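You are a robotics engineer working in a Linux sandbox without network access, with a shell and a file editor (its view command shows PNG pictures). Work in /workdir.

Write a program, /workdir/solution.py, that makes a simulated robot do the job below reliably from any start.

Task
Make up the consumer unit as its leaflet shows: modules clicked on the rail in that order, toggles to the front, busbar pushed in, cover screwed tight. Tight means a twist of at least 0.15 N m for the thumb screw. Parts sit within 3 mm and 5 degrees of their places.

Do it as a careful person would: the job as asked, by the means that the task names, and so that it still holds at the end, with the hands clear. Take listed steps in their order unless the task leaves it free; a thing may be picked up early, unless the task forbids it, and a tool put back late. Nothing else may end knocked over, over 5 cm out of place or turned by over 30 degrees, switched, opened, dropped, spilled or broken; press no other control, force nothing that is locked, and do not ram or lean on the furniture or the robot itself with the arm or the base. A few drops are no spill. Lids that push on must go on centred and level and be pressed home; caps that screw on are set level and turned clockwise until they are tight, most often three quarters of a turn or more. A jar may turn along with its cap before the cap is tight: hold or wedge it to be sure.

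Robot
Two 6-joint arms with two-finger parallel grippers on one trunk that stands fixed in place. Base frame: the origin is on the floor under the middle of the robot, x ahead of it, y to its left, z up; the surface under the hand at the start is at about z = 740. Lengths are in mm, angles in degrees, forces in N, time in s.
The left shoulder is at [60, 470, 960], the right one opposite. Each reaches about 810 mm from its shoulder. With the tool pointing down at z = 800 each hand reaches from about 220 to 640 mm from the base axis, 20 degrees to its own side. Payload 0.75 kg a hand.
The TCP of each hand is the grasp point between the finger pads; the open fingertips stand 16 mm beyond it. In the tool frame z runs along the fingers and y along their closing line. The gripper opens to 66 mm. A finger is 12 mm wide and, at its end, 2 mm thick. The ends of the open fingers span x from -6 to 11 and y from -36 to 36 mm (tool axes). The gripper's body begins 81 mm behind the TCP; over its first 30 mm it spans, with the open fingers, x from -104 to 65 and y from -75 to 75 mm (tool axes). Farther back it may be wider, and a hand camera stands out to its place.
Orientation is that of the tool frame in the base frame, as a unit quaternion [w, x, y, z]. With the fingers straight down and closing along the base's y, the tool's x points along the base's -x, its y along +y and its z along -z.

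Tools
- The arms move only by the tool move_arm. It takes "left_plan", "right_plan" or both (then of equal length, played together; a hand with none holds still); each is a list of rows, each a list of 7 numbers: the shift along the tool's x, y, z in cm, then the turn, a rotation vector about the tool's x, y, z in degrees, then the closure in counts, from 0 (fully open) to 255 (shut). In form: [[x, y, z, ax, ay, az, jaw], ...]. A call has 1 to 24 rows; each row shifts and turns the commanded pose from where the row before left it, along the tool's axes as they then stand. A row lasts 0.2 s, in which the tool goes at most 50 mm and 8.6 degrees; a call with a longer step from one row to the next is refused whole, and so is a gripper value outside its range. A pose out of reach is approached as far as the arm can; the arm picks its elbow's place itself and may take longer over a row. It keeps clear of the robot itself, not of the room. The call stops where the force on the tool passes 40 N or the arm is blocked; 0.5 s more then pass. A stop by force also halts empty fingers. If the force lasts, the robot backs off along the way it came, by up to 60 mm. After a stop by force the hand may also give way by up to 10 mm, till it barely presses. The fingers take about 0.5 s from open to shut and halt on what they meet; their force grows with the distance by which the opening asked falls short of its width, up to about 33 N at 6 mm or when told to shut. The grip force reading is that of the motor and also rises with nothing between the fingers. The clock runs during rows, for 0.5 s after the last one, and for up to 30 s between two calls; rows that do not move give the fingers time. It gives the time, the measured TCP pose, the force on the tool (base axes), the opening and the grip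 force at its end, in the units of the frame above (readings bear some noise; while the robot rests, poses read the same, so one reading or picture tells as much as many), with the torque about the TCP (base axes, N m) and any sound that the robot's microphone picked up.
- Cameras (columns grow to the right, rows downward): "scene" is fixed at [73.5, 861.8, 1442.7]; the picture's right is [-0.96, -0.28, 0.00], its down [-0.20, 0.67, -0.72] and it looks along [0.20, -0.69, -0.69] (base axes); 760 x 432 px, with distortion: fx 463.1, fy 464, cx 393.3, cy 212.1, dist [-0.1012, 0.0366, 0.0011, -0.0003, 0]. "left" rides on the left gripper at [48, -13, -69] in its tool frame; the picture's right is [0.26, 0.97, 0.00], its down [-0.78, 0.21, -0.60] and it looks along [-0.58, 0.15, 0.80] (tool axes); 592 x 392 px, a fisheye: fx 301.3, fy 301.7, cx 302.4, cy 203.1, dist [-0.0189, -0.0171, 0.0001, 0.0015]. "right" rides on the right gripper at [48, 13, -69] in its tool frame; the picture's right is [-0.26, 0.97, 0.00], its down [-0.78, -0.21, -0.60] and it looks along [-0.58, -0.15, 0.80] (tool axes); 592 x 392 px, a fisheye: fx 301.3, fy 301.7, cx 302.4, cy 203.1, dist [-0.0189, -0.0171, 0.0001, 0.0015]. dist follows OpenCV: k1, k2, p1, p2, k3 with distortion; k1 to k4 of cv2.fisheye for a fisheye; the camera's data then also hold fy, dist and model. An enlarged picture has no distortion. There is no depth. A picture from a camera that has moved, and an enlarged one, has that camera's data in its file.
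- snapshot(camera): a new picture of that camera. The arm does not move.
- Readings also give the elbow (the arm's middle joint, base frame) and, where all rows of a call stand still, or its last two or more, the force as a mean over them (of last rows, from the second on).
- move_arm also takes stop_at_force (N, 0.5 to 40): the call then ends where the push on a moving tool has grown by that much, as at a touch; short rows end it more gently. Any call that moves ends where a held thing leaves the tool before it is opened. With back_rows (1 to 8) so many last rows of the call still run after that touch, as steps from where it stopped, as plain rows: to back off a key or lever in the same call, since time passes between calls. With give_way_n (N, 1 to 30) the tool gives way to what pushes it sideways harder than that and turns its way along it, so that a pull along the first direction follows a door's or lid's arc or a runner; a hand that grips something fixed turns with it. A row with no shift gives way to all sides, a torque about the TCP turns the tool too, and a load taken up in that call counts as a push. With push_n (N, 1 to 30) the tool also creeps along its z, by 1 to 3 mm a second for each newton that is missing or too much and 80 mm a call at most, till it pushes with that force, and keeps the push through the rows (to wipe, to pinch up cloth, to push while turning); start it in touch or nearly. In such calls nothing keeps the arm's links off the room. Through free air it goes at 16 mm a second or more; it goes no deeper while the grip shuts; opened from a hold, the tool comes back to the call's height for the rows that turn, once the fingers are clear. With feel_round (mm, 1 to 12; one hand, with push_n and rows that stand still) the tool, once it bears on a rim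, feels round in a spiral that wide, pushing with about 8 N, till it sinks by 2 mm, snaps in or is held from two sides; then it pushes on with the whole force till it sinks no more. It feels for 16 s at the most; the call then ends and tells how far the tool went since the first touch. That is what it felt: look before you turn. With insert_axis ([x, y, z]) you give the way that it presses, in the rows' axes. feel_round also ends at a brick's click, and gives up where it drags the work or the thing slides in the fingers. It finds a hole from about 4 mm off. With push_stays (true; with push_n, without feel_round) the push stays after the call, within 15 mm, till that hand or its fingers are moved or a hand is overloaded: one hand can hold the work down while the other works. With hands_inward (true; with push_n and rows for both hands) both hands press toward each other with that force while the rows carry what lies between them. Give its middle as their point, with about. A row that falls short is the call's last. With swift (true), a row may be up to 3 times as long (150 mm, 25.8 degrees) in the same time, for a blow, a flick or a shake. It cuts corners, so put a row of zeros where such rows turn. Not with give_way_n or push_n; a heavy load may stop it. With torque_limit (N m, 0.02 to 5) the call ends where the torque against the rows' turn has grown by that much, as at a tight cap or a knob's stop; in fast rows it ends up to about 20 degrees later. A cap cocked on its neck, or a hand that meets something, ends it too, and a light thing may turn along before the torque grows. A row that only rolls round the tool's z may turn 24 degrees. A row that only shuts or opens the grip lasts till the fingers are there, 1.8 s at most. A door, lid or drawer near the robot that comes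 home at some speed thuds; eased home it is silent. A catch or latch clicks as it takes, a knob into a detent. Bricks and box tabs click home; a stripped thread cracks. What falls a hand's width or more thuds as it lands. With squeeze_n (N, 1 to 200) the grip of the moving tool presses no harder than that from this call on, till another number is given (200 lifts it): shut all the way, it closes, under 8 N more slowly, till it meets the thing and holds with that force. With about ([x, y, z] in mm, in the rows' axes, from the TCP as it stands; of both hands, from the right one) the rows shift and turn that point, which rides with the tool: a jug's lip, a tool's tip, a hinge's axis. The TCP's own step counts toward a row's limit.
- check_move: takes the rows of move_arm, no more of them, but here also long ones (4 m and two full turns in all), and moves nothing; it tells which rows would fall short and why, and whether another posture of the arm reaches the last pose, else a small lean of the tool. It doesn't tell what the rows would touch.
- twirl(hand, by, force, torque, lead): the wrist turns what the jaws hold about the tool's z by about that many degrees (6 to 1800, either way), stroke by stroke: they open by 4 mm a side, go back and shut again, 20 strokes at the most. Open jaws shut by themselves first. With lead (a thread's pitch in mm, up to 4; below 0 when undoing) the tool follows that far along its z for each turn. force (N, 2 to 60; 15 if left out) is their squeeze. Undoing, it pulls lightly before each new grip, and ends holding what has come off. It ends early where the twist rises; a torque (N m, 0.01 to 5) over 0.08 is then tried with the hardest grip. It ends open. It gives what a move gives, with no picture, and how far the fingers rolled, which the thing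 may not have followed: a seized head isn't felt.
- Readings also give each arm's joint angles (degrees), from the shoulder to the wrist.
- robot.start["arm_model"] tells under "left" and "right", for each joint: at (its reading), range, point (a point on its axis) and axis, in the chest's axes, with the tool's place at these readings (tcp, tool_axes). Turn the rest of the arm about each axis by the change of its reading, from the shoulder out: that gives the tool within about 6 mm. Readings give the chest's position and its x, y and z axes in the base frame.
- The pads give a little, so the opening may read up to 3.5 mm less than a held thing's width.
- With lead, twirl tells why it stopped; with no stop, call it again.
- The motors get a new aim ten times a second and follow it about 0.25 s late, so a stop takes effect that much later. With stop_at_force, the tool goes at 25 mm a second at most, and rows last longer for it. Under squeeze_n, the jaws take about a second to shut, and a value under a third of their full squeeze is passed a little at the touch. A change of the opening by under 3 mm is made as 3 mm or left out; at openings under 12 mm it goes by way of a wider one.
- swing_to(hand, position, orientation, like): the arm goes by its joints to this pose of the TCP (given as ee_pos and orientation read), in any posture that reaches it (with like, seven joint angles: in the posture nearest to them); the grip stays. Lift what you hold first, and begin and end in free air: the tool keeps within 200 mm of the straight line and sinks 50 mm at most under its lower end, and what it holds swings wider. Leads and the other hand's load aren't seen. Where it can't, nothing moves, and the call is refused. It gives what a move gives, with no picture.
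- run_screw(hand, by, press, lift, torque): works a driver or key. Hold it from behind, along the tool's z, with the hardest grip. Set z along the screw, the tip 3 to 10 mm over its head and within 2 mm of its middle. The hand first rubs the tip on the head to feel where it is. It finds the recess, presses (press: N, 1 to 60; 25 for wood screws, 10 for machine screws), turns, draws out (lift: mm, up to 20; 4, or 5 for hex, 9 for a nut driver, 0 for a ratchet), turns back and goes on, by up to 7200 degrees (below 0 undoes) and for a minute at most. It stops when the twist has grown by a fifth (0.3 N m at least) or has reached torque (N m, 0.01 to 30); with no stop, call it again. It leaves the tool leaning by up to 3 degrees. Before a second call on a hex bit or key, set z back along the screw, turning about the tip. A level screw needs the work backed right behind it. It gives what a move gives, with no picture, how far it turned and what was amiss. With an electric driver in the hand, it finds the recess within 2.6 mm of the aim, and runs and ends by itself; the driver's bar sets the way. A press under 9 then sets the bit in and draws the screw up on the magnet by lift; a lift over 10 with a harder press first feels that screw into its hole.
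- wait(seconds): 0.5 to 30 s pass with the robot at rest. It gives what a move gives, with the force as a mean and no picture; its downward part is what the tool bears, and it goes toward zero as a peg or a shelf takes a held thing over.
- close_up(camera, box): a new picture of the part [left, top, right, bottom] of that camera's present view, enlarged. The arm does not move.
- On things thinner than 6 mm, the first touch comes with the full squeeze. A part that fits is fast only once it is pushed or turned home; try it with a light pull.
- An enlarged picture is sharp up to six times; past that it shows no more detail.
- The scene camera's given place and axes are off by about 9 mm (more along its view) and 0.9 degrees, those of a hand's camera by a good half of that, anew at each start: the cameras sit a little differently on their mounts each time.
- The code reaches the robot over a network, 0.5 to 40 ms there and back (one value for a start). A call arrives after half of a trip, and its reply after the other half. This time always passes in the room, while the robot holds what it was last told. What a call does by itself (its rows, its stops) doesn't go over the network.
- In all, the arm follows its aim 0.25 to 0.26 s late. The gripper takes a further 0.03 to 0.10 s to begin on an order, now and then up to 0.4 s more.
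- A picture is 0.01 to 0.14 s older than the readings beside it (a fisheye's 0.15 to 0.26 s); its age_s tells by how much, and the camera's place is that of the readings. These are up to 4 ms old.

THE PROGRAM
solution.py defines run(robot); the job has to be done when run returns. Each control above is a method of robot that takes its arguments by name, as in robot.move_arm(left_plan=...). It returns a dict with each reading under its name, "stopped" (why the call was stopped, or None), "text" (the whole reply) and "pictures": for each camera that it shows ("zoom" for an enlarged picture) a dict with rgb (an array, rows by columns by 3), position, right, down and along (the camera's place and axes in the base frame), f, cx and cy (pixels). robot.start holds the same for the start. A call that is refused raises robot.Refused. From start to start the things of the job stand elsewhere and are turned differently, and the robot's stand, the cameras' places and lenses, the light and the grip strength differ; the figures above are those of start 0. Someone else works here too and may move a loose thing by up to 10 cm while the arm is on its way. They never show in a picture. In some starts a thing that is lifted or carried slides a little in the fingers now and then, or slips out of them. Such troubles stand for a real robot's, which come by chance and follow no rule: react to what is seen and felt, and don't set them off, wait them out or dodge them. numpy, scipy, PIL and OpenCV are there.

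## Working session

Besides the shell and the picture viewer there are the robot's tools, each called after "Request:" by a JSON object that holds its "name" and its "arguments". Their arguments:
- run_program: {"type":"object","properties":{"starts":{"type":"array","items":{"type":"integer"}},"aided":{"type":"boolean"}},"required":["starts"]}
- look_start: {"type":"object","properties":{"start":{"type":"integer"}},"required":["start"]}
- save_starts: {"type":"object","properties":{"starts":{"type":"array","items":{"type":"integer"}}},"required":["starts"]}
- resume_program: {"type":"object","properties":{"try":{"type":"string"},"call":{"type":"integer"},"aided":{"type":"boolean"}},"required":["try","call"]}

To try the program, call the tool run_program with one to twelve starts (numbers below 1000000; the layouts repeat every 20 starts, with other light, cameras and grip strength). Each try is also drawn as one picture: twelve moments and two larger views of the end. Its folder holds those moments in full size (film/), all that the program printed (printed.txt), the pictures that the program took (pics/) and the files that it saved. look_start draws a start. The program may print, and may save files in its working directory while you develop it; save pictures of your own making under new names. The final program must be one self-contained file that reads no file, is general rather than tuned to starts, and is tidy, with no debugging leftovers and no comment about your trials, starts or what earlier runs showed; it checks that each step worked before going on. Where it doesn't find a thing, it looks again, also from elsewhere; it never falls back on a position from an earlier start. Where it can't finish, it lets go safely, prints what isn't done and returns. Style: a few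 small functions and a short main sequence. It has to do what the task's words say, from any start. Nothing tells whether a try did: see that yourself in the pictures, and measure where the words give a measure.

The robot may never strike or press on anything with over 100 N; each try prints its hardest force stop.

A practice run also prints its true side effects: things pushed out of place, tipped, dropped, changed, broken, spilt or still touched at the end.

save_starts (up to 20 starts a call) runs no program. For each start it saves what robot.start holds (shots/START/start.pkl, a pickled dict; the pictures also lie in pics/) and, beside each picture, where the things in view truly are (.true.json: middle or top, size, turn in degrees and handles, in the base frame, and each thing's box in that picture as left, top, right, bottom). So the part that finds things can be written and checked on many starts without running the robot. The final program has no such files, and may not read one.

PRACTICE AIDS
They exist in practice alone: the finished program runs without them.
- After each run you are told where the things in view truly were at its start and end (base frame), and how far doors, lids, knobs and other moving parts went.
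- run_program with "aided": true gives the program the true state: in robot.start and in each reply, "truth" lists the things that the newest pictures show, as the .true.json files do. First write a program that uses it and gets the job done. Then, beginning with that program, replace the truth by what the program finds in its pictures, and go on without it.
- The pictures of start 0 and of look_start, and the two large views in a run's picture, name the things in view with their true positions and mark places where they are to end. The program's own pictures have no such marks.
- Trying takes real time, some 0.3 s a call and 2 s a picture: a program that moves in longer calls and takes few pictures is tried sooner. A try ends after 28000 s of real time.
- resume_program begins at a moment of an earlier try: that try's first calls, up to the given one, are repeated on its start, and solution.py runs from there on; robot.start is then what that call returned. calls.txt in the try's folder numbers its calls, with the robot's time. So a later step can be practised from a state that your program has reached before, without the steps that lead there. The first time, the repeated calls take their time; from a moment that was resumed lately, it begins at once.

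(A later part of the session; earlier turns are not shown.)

```bash
cd /workdir; cat src/head.txt src/geo.py src/vis.py
```

```text
"""Makes up a consumer unit: clicks its modules on the rail, pushes the busbar in and screws the cover on.

Parts are found by fitting their edges in the hand cameras' pictures. The left hand does the fitting;
the right hand brings it the parts that it cannot reach. Lengths are in mm, angles in degrees.
"""
from collections import defaultdict, namedtuple
from functools import lru_cache
from itertools import islice, product

import cv2
import numpy as np
from numpy.linalg import norm
from scipy.optimize import least_squares
from scipy.spatial.transform import Rotation


# ---------------------------------------------------------------- rigid motions

def turn(x=0.0, y=0.0, z=0.0):
    """The 4x4 pose of a rotation vector in degrees."""
    T = np.eye(4)
    T[:3, :3] = cv2.Rodrigues(np.radians([x, y, z]).astype(float))[0]
    return T


def shift(x=0.0, y=0.0, z=0.0):
    T = np.eye(4)
    T[:3, 3] = x, y, z
    return T


def inv(T):
    out = np.eye(4)
    out[:3, :3] = T[:3, :3].T
    out[:3, 3] = -T[:3, :3].T @ T[:3, 3]
    return out


def apply(T, points):
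    """The points as moved by a pose, or by each of a stack of poses."""
    moved = np.asarray(points, float) @ np.swapaxes(T[..., :3, :3], -1, -2)
    return moved + (T[:3, 3] if T.ndim == 2 else T[..., None, :3, 3])


def rotvec(T):
    return np.degrees(Rotation.from_matrix(T[:3, :3]).as_rotvec())


def gap(A, B):
    """Shift (mm) and turn (degrees) that lead from pose A to pose B, in the outer axes."""
    return np.r_[B[:3, 3] - A[:3, 3], rotvec(B @ inv(A))]


def nudge(T, step):
    """The pose that lies at the given gap from T."""
    out = turn(*step[3:]) @ T
    out[:3, 3] = T[:3, 3] + step[:3]
    return out


def yaw_of(T):
    return np.degrees(np.arctan2(T[1, 0], T[0, 0]))


def box_corners(low, high):
    return np.array(list(product(*zip(low, high))), float)


def unit_vector(v):
    return v / np.linalg.norm(v, axis=-1, keepdims=True)


def swing(a, b):
    """The shortest turn that takes one unit vector to another."""
    axis = np.cross(a, b)
    return turn(*np.degrees(axis / (norm(axis) + 1e-12) * np.arctan2(norm(axis), np.dot(a, b))))


def down(place, yaw, tilt=0.0, roll=0.0):
    """The tool pointing down, its camera looking toward yaw; tilt swings the fingers that way."""
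    return shift(*place) @ turn(z=yaw) @ turn(y=180 - tilt) @ turn(x=roll)
from geo import *


# ---------------------------------------------------------------- pictures and edge fits

class View:
    """An enlarged picture, its camera's pose, and the (shape, pose) pairs that may hide things."""

    def __init__(self, pic, pose, blockers=()):
        self.rgb = np.asarray(pic['rgb'])
        self.img = cv2.GaussianBlur(np.log(self.rgb.astype(np.float32) + 25), (0, 0), 0.8)
        self.f, self.centre = pic['f'], np.array([pic['cx'], pic['cy']])
        self.pose, self.blockers = pose, list(blockers)

    def project(self, P):
        P = (P - self.pose[:3, 3]) @ self.pose[:3, :3]
        return P[..., :2] / np.maximum(P[..., 2:], 1e-3) * self.f + self.centre

    def inside(self, uv):
        return ((uv > 3) & (uv < np.array(self.rgb.shape[1::-1]) - 4)).all(-1)

    def sample(self, uv):
        return cv2.remap(self.img, uv.astype(np.float32), None, cv2.INTER_LINEAR, borderMode=cv2.BORDER_REPLICATE)

    def shows(self, P, others=()):
        """Which of the points are in the picture and not hidden."""
        ok = self.inside(self.project(P))
        for shape, T in [*self.blockers, *others]:
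            back = inv(T)
            ok[ok] = ~shape.hides(apply(back, P[ok]), apply(back, self.pose[:3, 3]), 0.6)
        return ok


class Shape:
    """Edge samples and solid boxes of a thing. Loops run anticlockwise as seen; their tone tells
    whether the inside is darker (-1), brighter (+1), either (0), or by which colour it differs.
    Samples on a round face carry its normal and count only where they lie on the outline."""

    def __init__(self):
        self.P, self.D, self.N, self.tone = np.zeros((4, 0, 3))
        self.boxes = np.zeros((0, 2, 3))

    def add(self, P, D, tone, normal=0.0):
        self.P = np.r_[self.P, P]
        self.D = np.r_[self.D, np.broadcast_to(D, P.shape)]
        self.N = np.r_[self.N, np.broadcast_to(normal, P.shape)]
        self.tone = np.r_[self.tone, np.broadcast_to(tone if np.ndim(tone) else np.array([0.5, 0.5, 1]) * tone, P.shape)]

    def path(self, points, tone=0, step=2.5, normal=0.0):
        points = np.array(points, float)
            n = max(1, int(norm(b - a) / step))
            self.add(a + np.outer((np.arange(n) + 1) / (n + 1), b - a), unit_vector(b - a), tone, normal)

    def rect(self, x0, x1, y0, y1, z, tone=0, step=2.5):
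        self.path([(x0, y0, z), (x1, y0, z), (x1, y1, z), (x0, y1, z), (x0, y0, z)], tone, step)

    def ring(self, x, y, z, r, tone=0, n=12):
        a = np.arange(n) * 2 * np.pi / n
        self.add(np.c_[x + r * np.cos(a), y + r * np.sin(a), z + 0 * a], np.c_[-np.sin(a), np.cos(a), 0 * a], tone)

    def solid(self, x0, x1, y0, y1, z0, z1):
        self.boxes = np.r_[self.boxes, [np.sort([[x0, y0, z0], [x1, y1, z1]], axis=0)]]

    def block(self, x0, x1, y0, y1, z0, z1, tone=0, step=2.5):
        """A solid box with its top and upright edges."""
        self.solid(x0, x1, y0, y1, z0, z1)
        self.rect(*sorted([x0, x1]), *sorted([y0, y1]), z1, tone, step)
        for x in x0, x1:
            for y in y0, y1:
                self.path([(x, y, z0), (x, y, z1)], 0, step)

    def cylinder(self, r, z0, z1, step=1.5):
        for a in np.radians(np.arange(0, 360, 15)):
            x, y = r * np.cos(a), r * np.sin(a)
            self.path([(x, y, z0), (x, y, z1)], 0, step, np.array([x, y, 0]) / r)
            if x > 0.01 and y > 0.01:
                self.solid(-0.95 * x, 0.95 * x, -0.95 * y, 0.95 * y, z0, z1)

    def join(self, other, offset):
        """Takes in another shape that has been fixed to this one at an offset."""
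        self.add(other.P + offset, other.D, other.tone, other.N)
        self.boxes = np.r_[self.boxes, other.boxes + offset]
        buried = ((self.P[:, None] > self.boxes[:, 0] + 0.2) & (self.P[:, None] < self.boxes[:, 1] - 0.2)).all(2).any(1)
        self.P, self.D, self.N, self.tone = (a[~buried] for a in (self.P, self.D, self.N, self.tone))

    def hides(self, P, eye, grow):
        """Which points lie behind one of the boxes, as seen from the eye."""
        ray = (eye - P)[:, None] + 1e-9
        a, b = (self.boxes[:, 0] - grow - P[:, None]) / ray, (self.boxes[:, 1] + grow - P[:, None]) / ray
        near, far = np.minimum(a, b).max(2), np.maximum(a, b).min(2)
        return ((near < far) & (far > 0) & (near < 1)).any(1)

    def seen_from(self, eye):
        """Which samples face the eye."""
        on_outline = np.abs((self.N * unit_vector(eye - self.P)).sum(1)) < 0.14
        return on_outline & ~self.hides(self.P, eye, -0.15)


def visible(view, shape, T, others):
    """Which samples of the shape at T the view shows."""
    ok = shape.seen_from(apply(inv(T), view.pose[:3, 3]))
    ok[ok] = view.shows(apply(T, shape.P[ok]), others)
    return ok


def edge_marks(view, shape, T, others, reach):
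    """For each visible sample: its place on the shape, the edge's normal in the picture, and the
    places along that normal and the strengths of the three best edges within reach pixels."""
    ok = visible(view, shape, T, others)
    uv = view.project(apply(T, shape.P))
    along = view.project(apply(T, shape.P + 0.5 * shape.D)) - uv
    length = norm(along, axis=1)
    ok &= length > 0.25 * np.median(length)
    if not ok.any():
        return np.zeros((0, 3)), np.zeros((0, 2)), np.zeros((0, 3)), np.zeros((0, 3))
    uv, along, tone = uv[ok], along[ok] / length[ok, None], shape.tone[ok, None]
    normal = np.c_[along[:, 1], -along[:, 0]]
    steps = np.arange(-reach - 2, reach + 3)
    line = uv[:, None] + steps[:, None] * normal[:, None]
    profile = sum(view.sample(line + s * along[:, None]) for s in (-2, 0, 2)) / 3
    slope = profile[:, 2:] - profile[:, :-2]
    size = norm(slope, axis=2)
    left, mid, right = size[:, :-2], size[:, 1:-1], size[:, 2:]
    strength = ((mid >= left) & (mid > right)) * mid ** 2 / (mid ** 2 + 0.06 ** 2) * (0.7 + np.minimum(mid, 0.3))
    strength = strength * np.where((slope[:, 1:-1] * tone).sum(2) < 0, 1 - np.abs(tone).max(2), 1)
    place = steps[2:-2] + 0.5 * (left - right) / np.minimum(left - 2 * mid + right, -1e-6)
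    best = np.argsort(-strength / (1 + (steps[2:-2] / (2 * reach)) ** 2), axis=1)[:, :3]
    place = np.take_along_axis(place, best, 1) + (uv * normal).sum(1, keepdims=True)
    return shape.P[ok], normal, place, np.take_along_axis(strength, best, 1)


def edge_rows(view, T, marks, sigma):
    """Soft matches of samples to their edges: miss in pixels, weight, and pixels per gap of T."""
    P, normal, place, strength = marks
    P = apply(T, P)
    now = (view.project(P) * normal).sum(1)
    miss = place - now[:, None]
    w = strength * np.exp(-0.5 * np.minimum((miss / sigma) ** 2, 60))
    total = w.sum(1)
    slope = np.stack([(view.project(P + 0.05 * e) * normal).sum(1) - now for e in np.eye(3)], 1) / 0.05
    return np.c_[(w * miss).sum(1) / (total + 1e-12), total / (total + 0.25),
                 slope, np.radians(np.cross(P - T[:3, 3], slope))]


def leeway(T, spread, frame=None):
    """The gaps of T that go with a spread in mm and degrees along and about a frame's axes, as columns."""
    frame = shift(*T[:3, 3]) if frame is None else frame
    A = np.kron(np.eye(2), frame[:3, :3])
    A[:3, 3:] = np.radians(np.cross(frame[:3, :3].T, T[:3, 3] - frame[:3, 3])).T
    return A * spread


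def fit(sights, T, loose, reaches=(10, 5, 3), others=(), anchor=None):
    """Refines a pose T on the edges in (view, shape) pairs. It is drawn toward the anchor, the
    less the more leeway it has. Gives the pose and the share of edges found."""
    anchor = T if anchor is None else anchor
    stiff = np.linalg.inv(loose @ loose.T)

    def rows(sigma):
        return np.vstack([edge_rows(view, T, m, sigma) for (view, _), m in zip(sights, marks)])

    for reach in reaches:
        marks = [edge_marks(view, shape, T, others, reach) for view, shape in sights]
        if sum(len(m[0]) for m in marks) < 15:
            return T, 0.0
        for sigma in np.geomspace(0.6 * reach, max(0.7, 0.2 * reach), 4):
            r = rows(sigma)
            weighed = r[:, 2:].T * r[:, 1] / (1.5 * sigma) ** 2 * min(1, 400 / reach / len(r))
            T = nudge(T, np.linalg.solve(weighed @ r[:, 2:] + stiff, weighed @ r[:, 0] + stiff @ gap(T, anchor)))
    return T, rows(0.9)[:, 1].mean() / 0.8 - 0.004 * gap(T, anchor) @ stiff @ gap(T, anchor)


def best_fit(view, shape, T, spread, frame=None, tries=12, others=()):
    """The best of several fits that start round T; a clearly good one ends the search. A fit
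    gains nothing by hiding the shape."""
    loose, best, expected = leeway(T, spread, frame), (T, 0.0), visible(view, shape, T, others).sum()
    for i, step in enumerate(np.random.default_rng(0).normal(size=(tries, 6)) @ loose.T):
        found, score = fit([(view, shape)], nudge(T, 0.8 * step * (i > 0)), loose, (20, 10, 5, 3), others, T)
        score *= min(1, visible(view, shape, found, others).sum() / (0.8 * expected + 1))
        best = max(best, (found, score), key=lambda r: r[1])
        if best[1] > 0.88:
            break
    return best
```

```bash
cd /workdir; cat src/parts.py src/arm.py
```

```text
from vis import *


# ---------------------------------------------------------------- the kit's parts
# Each has its origin under its middle, x along the rail to the right, y to the back, z up.

RAIL_Y, RAIL_TOP, WALL_TOP, RIB_TOP, POST_TOP = 15.0, 20.0, 21.8, 30.0, 60.0
POST_X, POST_Y = 85.0, -72.0
FOOT, SHOULDER, NOSE_TOP, NOSE = 5.5, 43.6, 63.3, 22.4
PITCH, SEAT_Z, TABLE, BOARD_HEIGHT = 18.0, 14.0, 740.0, 9.0
COVER_TOP, HANDLE_X, HANDLE_Y, HANDLE_TOP = 41.3, 117.2, 3.0, 57.4


def unit_shape():
    s = Shape()
    s.rect(-125, 125, -95, 95, WALL_TOP, 0.7, 5)
    s.rect(-121.3, 121.3, -91.3, 91.3, WALL_TOP, -0.7, 5)
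    s.solid(-125, 125, -95, 95, 0, 4)
    s.solid(-105, 105, RAIL_Y - 17.3, RAIL_Y + 17.3, RAIL_TOP - 2, RAIL_TOP)
    for a in -1, 1:
        s.solid(a * 125, a * 121.3, -95, 95, 0, WALL_TOP)
        s.solid(-125, 125, a * 95, a * 91.3, 0, WALL_TOP)
        s.solid(a * POST_X - 5, a * POST_X + 5, POST_Y - 5, POST_Y + 5, 0, POST_TOP)
        s.ring(a * POST_X, POST_Y, POST_TOP, 6.9, 0.7)
        s.ring(a * POST_X, POST_Y, POST_TOP, 2.6, -1)
        s.block(a * 100.1, a * 103.9, RAIL_Y - 22.3, RAIL_Y + 22.3, RAIL_TOP, 32.9)
        s.path([(-100, RAIL_Y + a * 17.3, RAIL_TOP), (100, RAIL_Y + a * 17.3, RAIL_TOP)], 0, 4)
        s.solid(a * 15, a * 95, 71, 81, 0, 20)
    for x in range(-90, 91, 20):
        s.rect(x - 6, x + 6, RAIL_Y - 2.5, RAIL_Y + 2.5, RAIL_TOP, -1, 2)
    for x in -35, 50:
        s.block(x - 3.5, x + 3.5, -75.8, -27.4, 4, RIB_TOP, 0.5, 4)
    return s


@lru_cache
def module_shape(poles, plain=False):
    s, w = Shape(), poles * PITCH / 2 - 0.3
    s.block(-w, w, -41, 41, FOOT, SHOULDER)
    s.block(-w, w, -NOSE, NOSE, SHOULDER, NOSE_TOP)
    for a in -1, 1:
        s.solid(-w, w, a * 18.2, a * 41, 0, FOOT)
        s.path([(-w, a * 41, 0), (w, a * 41, 0)])
        for x in -w, w:
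            s.path([(x, a * 41, FOOT), (x, a * 41, 0), (x, a * 18.2, 0), (x, a * 18.2, FOOT), (x, 0, FOOT)])
    if not plain:
        for x, y in product(PITCH * (np.arange(poles) - (poles - 1) / 2), (-32.2, 32.2)):
            s.ring(x, y, SHOULDER + 0.1, 4.1, -1)
        s.rect(1 - w, w - 1, -20.4, 8.4, NOSE_TOP, -1, 2)
        s.block(2.4 - w, w - 2.4, -15.2, -7.6, NOSE_TOP, 72, 0, 2)
    return s


def busbar_shape():
    s = Shape()
    s.solid(-65, 65, -6.9, 6.9, 0, 13.6)
    s.rect(-64.6, 64.6, -6.6, 6.6, 14, 0, 2)
    s.rect(-65, 65, -6.9, 6.9, 0.3, 0, 4)
    for x in PITCH * np.arange(-3, 4):
        s.path([(x + 2, 7, 7.3), (x + 2, 16.7, 7.3), (x - 2, 16.7, 7.3), (x - 2, 7, 7.3)], 0, 1.2)
    return s


def cover_shape():
    s = Shape()
    s.rect(-125, 125, -95, 95, COVER_TOP, 0.5, 5)
    s.rect(-125, 125, -95, 95, 0, 0, 8)
    s.rect(-100.7, 100.7, -9.2, 39.1, COVER_TOP, 0, 5)
    s.rect(-54.7, 54.7, -66.7, -53.3, COVER_TOP, -1, 3)
    s.solid(-125, 125, -95, -9.2, 0, COVER_TOP)
    s.solid(-125, 125, 39.1, 95, 0, COVER_TOP)
    for a in -1, 1:
        s.solid(a * 100.7, a * 125, -95, 95, 0, COVER_TOP)
        s.ring(a * POST_X, POST_Y, COVER_TOP, 3.75, -1)
        s.block(a * (HANDLE_X - 5), a * (HANDLE_X + 5), HANDLE_Y - 21, HANDLE_Y + 21, COVER_TOP, HANDLE_TOP, -0.5)
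    return s


@lru_cache
def screw_shape():
    s = Shape()
    for r, z0, z1 in (2, 0, 12), (6.5, 12, 16), (11.45, 16, 27):
        s.cylinder(r, z0, z1)
    for r, z in (6.5, 12), (11.35, 16), (11.35, 26.9), (10.4, 28):
        s.ring(0, 0, z, r, 0, int(3 * r))
    return s


def finger_shape(width):
    """Both fingers in the tool's frame."""
    s = Shape()
    for a in -1, 1:
        def at(x, y, z):
            return x, a * (width / 2 + y), z
        s.path([at(16.2, 4.7, -30), at(7.35, 0, 16.4)], 0, 2.3)
        s.path([at(7.35, 0, 16.4), at(-2.35, -0.15, 16.1)], 0, 0.9)
        s.path([at(-2.35, -0.15, 16.1), at(-18.85, 4.33, -30)], 0, 2.3)
        s.path([at(7.35, 1.5, 16.4), at(16.5, 21.9, -30)], 0, 2.3)
        s.path([at(1.1, 1.7, -1.5), at(6.6, 4.7, -30)], 0, 2.8)
    return s


def finger_blocker(width):
    s = Shape()
    for a in -1, 1:
        for up in range(6, 79, 6):
            s.solid(-3 - 0.36 * up, 8 + 0.2 * up, a * width / 2, a * (width / 2 + 2 + 0.45 * up), 16.5 - up, 22.5 - up)
    return s


@lru_cache
def hand_points(width):
    """Points on the fingers, and in their rail, the camera, its bracket and the wrist, in the tool's frame."""
    up = np.array([0, 5, 12, 25, 40, 60])
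    fingers = [np.c_[x, a * (width / 2 + y), 16.4 - up]
               for a in (-1, 1) for x in (-2.5 - 0.36 * up, 7.5 + 0.2 * up) for y in (0 * up, 2 + 0.45 * up)]
    body = [product((-25, 0, 25), np.linspace(-78, 78, 7), (-81, -103)), product((44, 67), (-27, 0, 27), (-68, -100)),
            product((-52, -78, -104), (-26, 0, 26), [-104]), product([-118], (-26, 0, 26), (-120, -145)),
            product((-38, 0, 38), (-36, 36), range(-110, -241, -26))]
    return np.vstack([*fingers, *map(list, body)])


def board_shape():
    """The kit's board, with its top at z = 0, its two racks and its block for the screws."""
    s = Shape()
    s.rect(-420, 420, -150, 150, 0, 0, 8)
    s.solid(-420, 420, -150, 150, -BOARD_HEIGHT, 0)
    s.solid(163, 412, 40, 110, 0, 14)
    s.solid(163, 367, -95, -25, 0, 14)
    s.block(60, 143, 100, 130, 0, 14)
    return s


Grasp = namedtuple('Grasp', 'pose span opening cost final')


def grasps(tip, along, lean, span, opening, cost=0.0, final=False):
    """The two grasps, one for each side of the camera, that have the fingertips at tip and the
    fingers' flats along a bearing, with the hand leaning that way."""
    return [Grasp(shift(*tip) @ turn(z=along) @ turn(y=lean) @ down((0, 0, 0), yaw) @ shift(-2.5, 0, -16.4),
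                  span, opening, cost, final) for yaw in (180, 0)]


class Thing:
    """A part with the ways to grip it, its last known pose, and the poses in which it is found: its
    rests on the board and, besides these, its stands. Its twins are the motions that change nothing."""

    def __init__(self, name, shape, grasps=(), rests=(np.eye(4),), stands=(), twins=(np.eye(4),)):
        self.name, self.shape, self.grasps, self.pose, self.lost = name, shape, grasps, None, True
        self.rests, self.stands, self.twins = rests, stands, np.array(twins)
        self.corners = box_corners(shape.P.min(0), shape.P.max(0))
        self.middle = self.corners.mean(0)
        self.size = norm(self.corners[-1] - self.middle)
        self.mishaps = defaultdict(int)         # by hand and grasp

    def tumbles(self):
        """Poses in which it may lie after a fall, leaning or lying on something else."""
        slopes, lifts = (range(0, 106, 15), (0, 12)) if self.size < 62 else ((0, 12), (0, 12, 24, 36))
        turns = [turn(slope * np.cos(a), slope * np.sin(a)) for slope in slopes
                 for a in np.linspace(0, 2 * np.pi, int(24 * np.sin(np.radians(slope))) or 1, endpoint=False)]
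        return [shift(z=lift - apply(T, self.shape.P)[:, 2].min()) @ T for T in turns for lift in lifts]


def module(name):
    poles = 2 if name in ('red', 'black') else 1
    w, ways = poles * PITCH / 2 - 0.3, []
    ways += grasps((3.5, 0, 49), 0, 0, 2 * NOSE, 62, 0, True)[:1] + grasps((0, 0, 48), 0, 0, 2 * NOSE, 62)[1:]
    for lean, z, cost in (22, 49, 1), (42, 50.5, 1.5), (55, 51, 2), (68, 52, 2), (90, 57.5, 5), (112, 59.5, 8):
        for side in -1, 1:
            x = side * (max(w - 12, -2) if lean > 80 else -2)
            ways += grasps((x, 0, z), 0, side * lean, 2 * NOSE, 62, cost)
    for lean in 0, -22, 22, -45, 45:
        ways += grasps((0, 0, 40), 90, lean, 2 * w, 2 * w + 15, 3 + abs(lean) / 20)
    rests = [np.eye(4), shift(z=w) @ turn(y=90), shift(z=w) @ turn(y=-90)]
    return Thing(name, module_shape(poles, name == 'blank'), ways, rests)


def busbar():
    ways = [g for lean, x, opening in product((0, -20, 20, -38, 38), (-9, 9), (42, 19))
            for g in grasps((x, 0, 6), 0, lean, 13.5, opening, abs(lean) / 5 + 3 * (opening < 40), abs(lean) < 30)]
    return Thing('busbar', busbar_shape(), ways)


def cover():
    ways = [g for side in (-1, 1) for z, opening, cost in ((2.5, 30, 0), (5, 17, 3))
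            for g in grasps((side * HANDLE_X, HANDLE_Y, COVER_TOP + z), side * 90, 0, 11.5, opening, cost, True)]
    return Thing('cover', cover_shape(), ways)


def screw():
    ways = [g for lean, x, z in [(0, 0, 18), (15, -1, 18), (30, -1.5, 18.5), (45, -2, 19.5), (60, -3, 20.5), (90, -4, 22),
                                 (120, -3, 23.5), (135, -2, 24.5), (150, -1.5, 25), (180, 0, 25)]
            for g in grasps((x, 0, z), 0, lean, 22.6, 36, min(lean, 90) / 15, lean < 65)]
    ways += [g._replace(pose=turn(z=90) @ shift(z=22) @ turn(x=90) @ g.pose) for g in grasps((0, 0, 7), 0, 0, 13.5, 26, 9)]
    rests = [shift(z=11.5) @ turn(y=-90), shift(z=28) @ turn(y=180)]
    return Thing('screw', screw_shape(), ways, rests, [shift(z=2)], [turn(z=a) for a in range(0, 360, 15)])
from parts import *


# ---------------------------------------------------------------- the arms

class Trouble(Exception):
    """A step that did not work."""


class Chain:
    """The six turning joints of an arm, from the robot's arm model."""
    JOINTS = [0, 1, 3, 4, 5, 6]
    LOW, HIGH = np.array([[-120, -60, 22, -120, 8, -171], [120, 66, 170, 120, 122, 171]])
    CRANK = 11.24           # degrees by which the upper arm is cranked at the elbow

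    def __init__(self, start, hand):
        model = start['arm_model'][hand]
        chest = shift(*start['chest position'])
        chest[:3, :3] = np.transpose(start['chest axes'])
        self.home = np.array(model['at'])[self.JOINTS]
        self.points = apply(chest, np.array(model['point'])[self.JOINTS])
        self.axes = unit_vector(np.array(model['axis'])[self.JOINTS] @ chest[:3, :3].T)
        tool = shift(*model['tcp'])
        tool[:3, :3] = Rotation.from_matrix(np.transpose(model['tool_axes'])).as_matrix()
        self.tool = chest @ tool

    def forward(self, q):
        """The tool's pose, and its gap per degree of each joint."""
        T, points, axes = np.eye(4), [], []
        for point, axis, angle in zip(self.points, self.axes, q - self.home):
            points.append(apply(T, point))
            axes.append(T[:3, :3] @ axis)
            step = turn(*(axis * angle))
            step[:3, 3] = point - step[:3, :3] @ point
            T = T @ step
        T = T @ self.tool
        return T, np.c_[np.radians(np.cross(axes, T[:3, 3] - np.array(points))), axes].T

    def solve(self, T, q):
        """Joint angles near q that put the tool at T, or None."""
        q, scale = np.array(q, float), np.array([1, 1, 1, 3, 3, 3])
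        for _ in range(25):
            at, J = self.forward(q)
            miss, J = gap(at, T) * scale, J * scale[:, None]
            if norm(miss) < 0.01:
                return q
            step = np.linalg.solve(J.T @ J + 1e-3 * np.eye(6), J.T @ miss)
            q += step * min(1, 35 / np.abs(step).max())
        return None

    def postures(self, T):
        """The elbow-up joint angles for a stack of tool poses; NaN where there are none in range."""
        shoulder, elbow, wrist = self.points[[1, 2, 4]]
        upper, fore = norm(elbow - shoulder), norm(wrist - elbow)
        w = T[..., :3, 3] - norm(self.tool[:3, 3] - wrist) * T[..., :3, 2] - shoulder
        bearing = np.arctan2(w[..., 1], w[..., 0])
        bend = np.arccos(np.clip(((w ** 2).sum(-1) - upper ** 2 - fore ** 2) / (2 * upper * fore), -1, 1))
        lean = np.arccos(w[..., 2] / norm(w, axis=-1)) - np.arctan2(fore * np.sin(bend), upper + fore * np.cos(bend))
        M = Rotation.from_euler('yz', np.c_[np.ravel(lean + bend), np.ravel(bearing)]).inv().as_matrix()
        M = M.reshape(*bend.shape, 3, 3) @ T[..., :3, :3]
        hand = self.axes[0, 2]
        q = np.degrees(np.stack([hand * bearing, lean, bend, hand * np.arctan2(M[..., 1, 2], M[..., 0, 2]),
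                                 np.arccos(M[..., 2, 2].clip(-1, 1)), hand * np.arctan2(M[..., 2, 1], -M[..., 2, 0])], -1))
        q += [0, -self.CRANK, self.CRANK, 0, 0, 0]
        return np.where(((q > self.LOW) & (q < self.HIGH)).all(-1, keepdims=True), q, np.nan)


class Arm:
    """One arm with its hand and camera. Poses are true ones, as far as calibration tells."""
    PLAY = np.array([0.05, 0.08, 0.1, 0.05, 0.06, 0.05])      # degrees by which a link trails its motor
    STIFFNESS = np.array([2.5, 3.2, 8.8, 1.0, 2.4, 0.2])      # N m per degree

    def __init__(self, robot, hand):
        self.robot, self.hand = robot, hand
        self.chain = Chain(robot.start, hand)
        self.q, self.lead, self.side = self.chain.home.copy(), np.zeros(6), np.zeros(6)
        self.offset, self.flange = np.zeros(6), np.eye(4)
        self.read_mount = inv(self.chain.tool) @ camera_pose(robot.start['pictures'][hand])
        self.mount = self.read_mount
        self.jaw, self.reply, self.sounds = 0, robot.start, ''
        self.load, self.grasp = None, None       # the thing held, and its pose in the tool's frame
        self.opening = 66                        # wide enough to let go of it

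    def reading(self, name):
        return self.reply[f'{self.hand}_{name}']

    @property
    def width(self):
        return self.reading('grip_width')

    @property
    def pose(self):
        return self.pose_at(self.q - self.PLAY * self.side)

    def pose_at(self, q):
        return self.chain.forward(q + self.offset)[0] @ self.flange

    def postures(self, T):
        return self.chain.postures(T @ inv(self.flange)) - self.offset

    def joints_for(self, T, near=None):
        q = self.postures(T) if near is None else near
        q = None if np.isnan(q[0]) else self.chain.solve(T @ inv(self.flange), q + self.offset)
        return None if q is None else q - self.offset

    def call(self, tool, **arguments):
        """Runs one of the robot's tools and notes where the joints have got to."""
        self.reply = getattr(self.robot, tool)(**arguments)
        self.sounds += self.reply.get('heard') or ''
        T, (w, *v) = shift(*self.reading('ee_pos')), self.reading('orientation')
        T[:3, :3] = Rotation.from_quat([*v, w]).as_matrix()
        before, self.q = self.q, self.chain.solve(T, np.array(self.reading('joint angles'))[Chain.JOINTS])
        self.side = np.clip(self.side + (self.q - before) / self.PLAY, -1, 1)
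        self.lead = self.lead - (self.q - before)

    def command(self, joints):
        """Commands a run of joint angles as rows of move_arm."""
        rows, at = [], self.chain.forward(self.q + self.lead)[0]
        for q in joints:
            goal = self.chain.forward(q)[0]
            step = gap(at, goal)
            for left in range(int(max(norm(step[:3]) / 48, norm(step[3:]) / 8.3)) + 1, 0, -1):
                then = nudge(at, gap(at, goal) / left)
                rows.append([*map(float, (inv(at) @ then)[:3, 3] / 10), *map(float, rotvec(inv(at) @ then)), self.jaw])
                at = then
        self.lead = joints[-1] - self.q
        for first in range(0, len(rows), 24):
            self.call('move_arm', **{self.hand + '_plan': rows[first:first + 24]})
            if self.reply['stopped']:
                self.lead = np.zeros(6)
                raise Trouble(f'the {self.hand} arm was stopped: {self.reply["stopped"]}')

    def band(self, q):
        """The least and the most by which a command can lead a joint that friction still holds."""
        reach = norm(self.chain.forward(q)[0][:2, 3] - self.chain.points[0, :2])
        friction = np.array([0.06, 0.25 + 0.0017 * reach, 0.22, 0.06, 0.06, 0.06])
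        sag = np.array([0, 0.6 - 0.003 * reach, 0, 0, 0, 0])
        return sag - friction, sag + friction

    def strain(self, q, force):
        """The degrees by which each command has to lead for the tool to press with the force."""
        return np.asarray(force) @ self.chain.forward(q)[1][:3] / np.radians(1000) / self.STIFFNESS

    def let_up(self):
        """Stops bearing on what the tool touches."""
        self.command([self.q + np.mean(self.band(self.q), 0)] * 2)

    def follow(self, joints, force=None):
        """Takes the links through a run of joint angles, leading each joint by its friction and by the force
        with which the tool is to bear on something. Through free air, it learns from what the joints fall short."""
        at, aim, way, commands, before = self.q - self.PLAY * self.side, self.q + self.lead, np.zeros(6), [], self.q
        strain = 0 if force is None else self.strain(joints[-1], force)
        for q in *joints, joints[-1]:
            low, high = self.band(q) + q + strain + np.outer([-1, 1], self.PLAY)
            step = np.sign(q - at) * (np.abs(q - at) > 0.04)
            aim = np.select([step > 0, step < 0], [high, low], np.clip(aim, low, high))
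            at, way = np.where(step, q, at), np.where(step, step, way)
            commands.append(aim)
        self.command(commands)
        if force is None:
            low, high = self.band(self.q)
            moved = (way != 0) & (np.abs(self.q - before) > 0.04)
            self.lead = np.clip(self.lead + 0.55 * moved * (np.where(way > 0, high, low) - self.lead), low, high)

    def raised(self, T, floor):
        """T, lifted if need be so that the hand and its load are above the floor."""
        points = hand_points(66) if self.load is None else np.r_[hand_points(66), apply(self.grasp, self.load.corners)]
        return shift(z=max(0, floor - apply(T, points)[:, 2].min())) @ T

    def withdrawn(self, T, floor):
        """T, drawn up along the fingers' flats till the hand is above the floor."""
        way = [0, 0, 1] - T[2, 1] * T[:3, 1]
        return shift(*way / max(way[2], 0.3) * (self.raised(T, floor) - T)[2, 3]) @ T

    def route(self, poses, step, floor):
        """Joint angles along straight lines through the poses, eased at both ends of each. All
        but the first and the last line keep above the floor."""
        q, at, joints = self.q, self.pose, []
        for i, T in enumerate(poses):
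            if i < len(poses) - 1 and norm(gap(at, T)) < 0.5:
                continue
            goal = self.joints_for(T)
            if goal is None:
                raise Trouble(f'a place is out of the {self.hand} arm\'s reach')
            start, turns = q, np.abs(goal - q).max() * (norm(gap(at, T)[3:]) > 8)
            n = int(max(norm(T[:3, 3] - at[:3, 3]) / step, turns / 6.5)) + 1
            n += min(n - 1, 2)
            pace = np.cumsum(np.minimum(np.minimum(np.arange(1, n + 1), np.arange(n, 0, -1)), 3.0))
            for share in pace / pace[-1]:
                then = nudge(at, gap(at, T) * share)
                if turns:
                    then[:3, :3] = self.pose_at(start + (goal - start) * share)[:3, :3]
                q = self.joints_for(self.raised(then, floor) if 0 < i < len(poses) - 1 else then, q)
                if q is None:
                    raise Trouble(f'the way is out of the {self.hand} arm\'s reach')
                joints.append(q)
            at = T
        return joints

    def go(self, *poses, step=35, floor=0, force=None):
        self.follow(self.route(poses, step, floor), force)

    def travel(self, T, floor):
        """Goes up, across above the floor, and down to T."""
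        self.go(self.raised(self.pose, floor), self.raised(T, floor), T, floor=floor)

    def settle(self, T, within=0.6, tries=4):
        """Corrects the pose till the tool is that near to T."""
        for _ in range(tries):
            if norm(gap(self.pose, T) * [1, 1, 0.5, 1, 1, 0.7]) < within:
                break
            self.go(T)

    def grip(self, width, at_once=True):
        """Sets the opening, now or with the next move; 0 shuts the fingers on what is between them."""
        self.jaw = int(np.interp(width, [0, 21.9, 42.9, 65.9], [255, 170, 90, 0]))
        if at_once:
            self.command([self.q + self.lead] * 3)

    def roll(self, degrees, **options):
        """Turns the last joint alone, clockwise as seen along the fingers. Gives the twist at the end."""
        n = int(abs(degrees) / 24) + 1
        rows = [[0, 0, 0, 0, 0, float(degrees) / n, self.jaw]] * n + [[0, 0, 0, 0, 0, 0, self.jaw]] * 2
        self.lead[5] += degrees * (self.chain.axes[5] @ self.chain.tool[:3, 2])
        self.call('move_arm', **{self.hand + '_plan': rows}, **options)
        if self.reply['stopped']:
            self.lead = np.zeros(6)
        return -self.pose[:3, 2] @ self.reading('ft_torque')

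    def picture(self, box):
        reply = self.robot.close_up(camera=self.hand, box=box)
        self.sounds += reply.get('heard') or ''
        pic = reply['pictures']['zoom']
        self.q = self.chain.solve(camera_pose(pic) @ inv(self.read_mount), self.q)
        return View(pic, self.pose @ self.mount, [(finger_blocker(self.width), self.pose)])

    def look(self, points, margin=15):
        """A picture of the part of the camera's view that holds the points."""
        P = apply(inv(self.pose @ self.mount), points)
        r = np.hypot(P[:, :1], P[:, 1:2]) + 1e-6
        uv = np.clip(P[:, :2] / r * np.arctan2(r, P[:, 2:]) * 300 + [302, 203], [70, 0], [530, 392])
        low, high = uv.min(0) - margin, uv.max(0) + margin
        half = np.maximum(high - low, 0.8 * (high - low).max().clip(220)) / 2
        middle = np.clip((low + high) / 2, half, [592, 392] - half)
        return self.picture([int(v) for v in np.clip([*(middle - half), *(middle + half)], 0, [592, 392] * 2)])


def camera_pose(pic):
    T = shift(*pic['position'])
    T[:3, :3] = Rotation.from_matrix(np.c_[pic['right'], pic['down'], pic['along']]).as_matrix()
    return T
```

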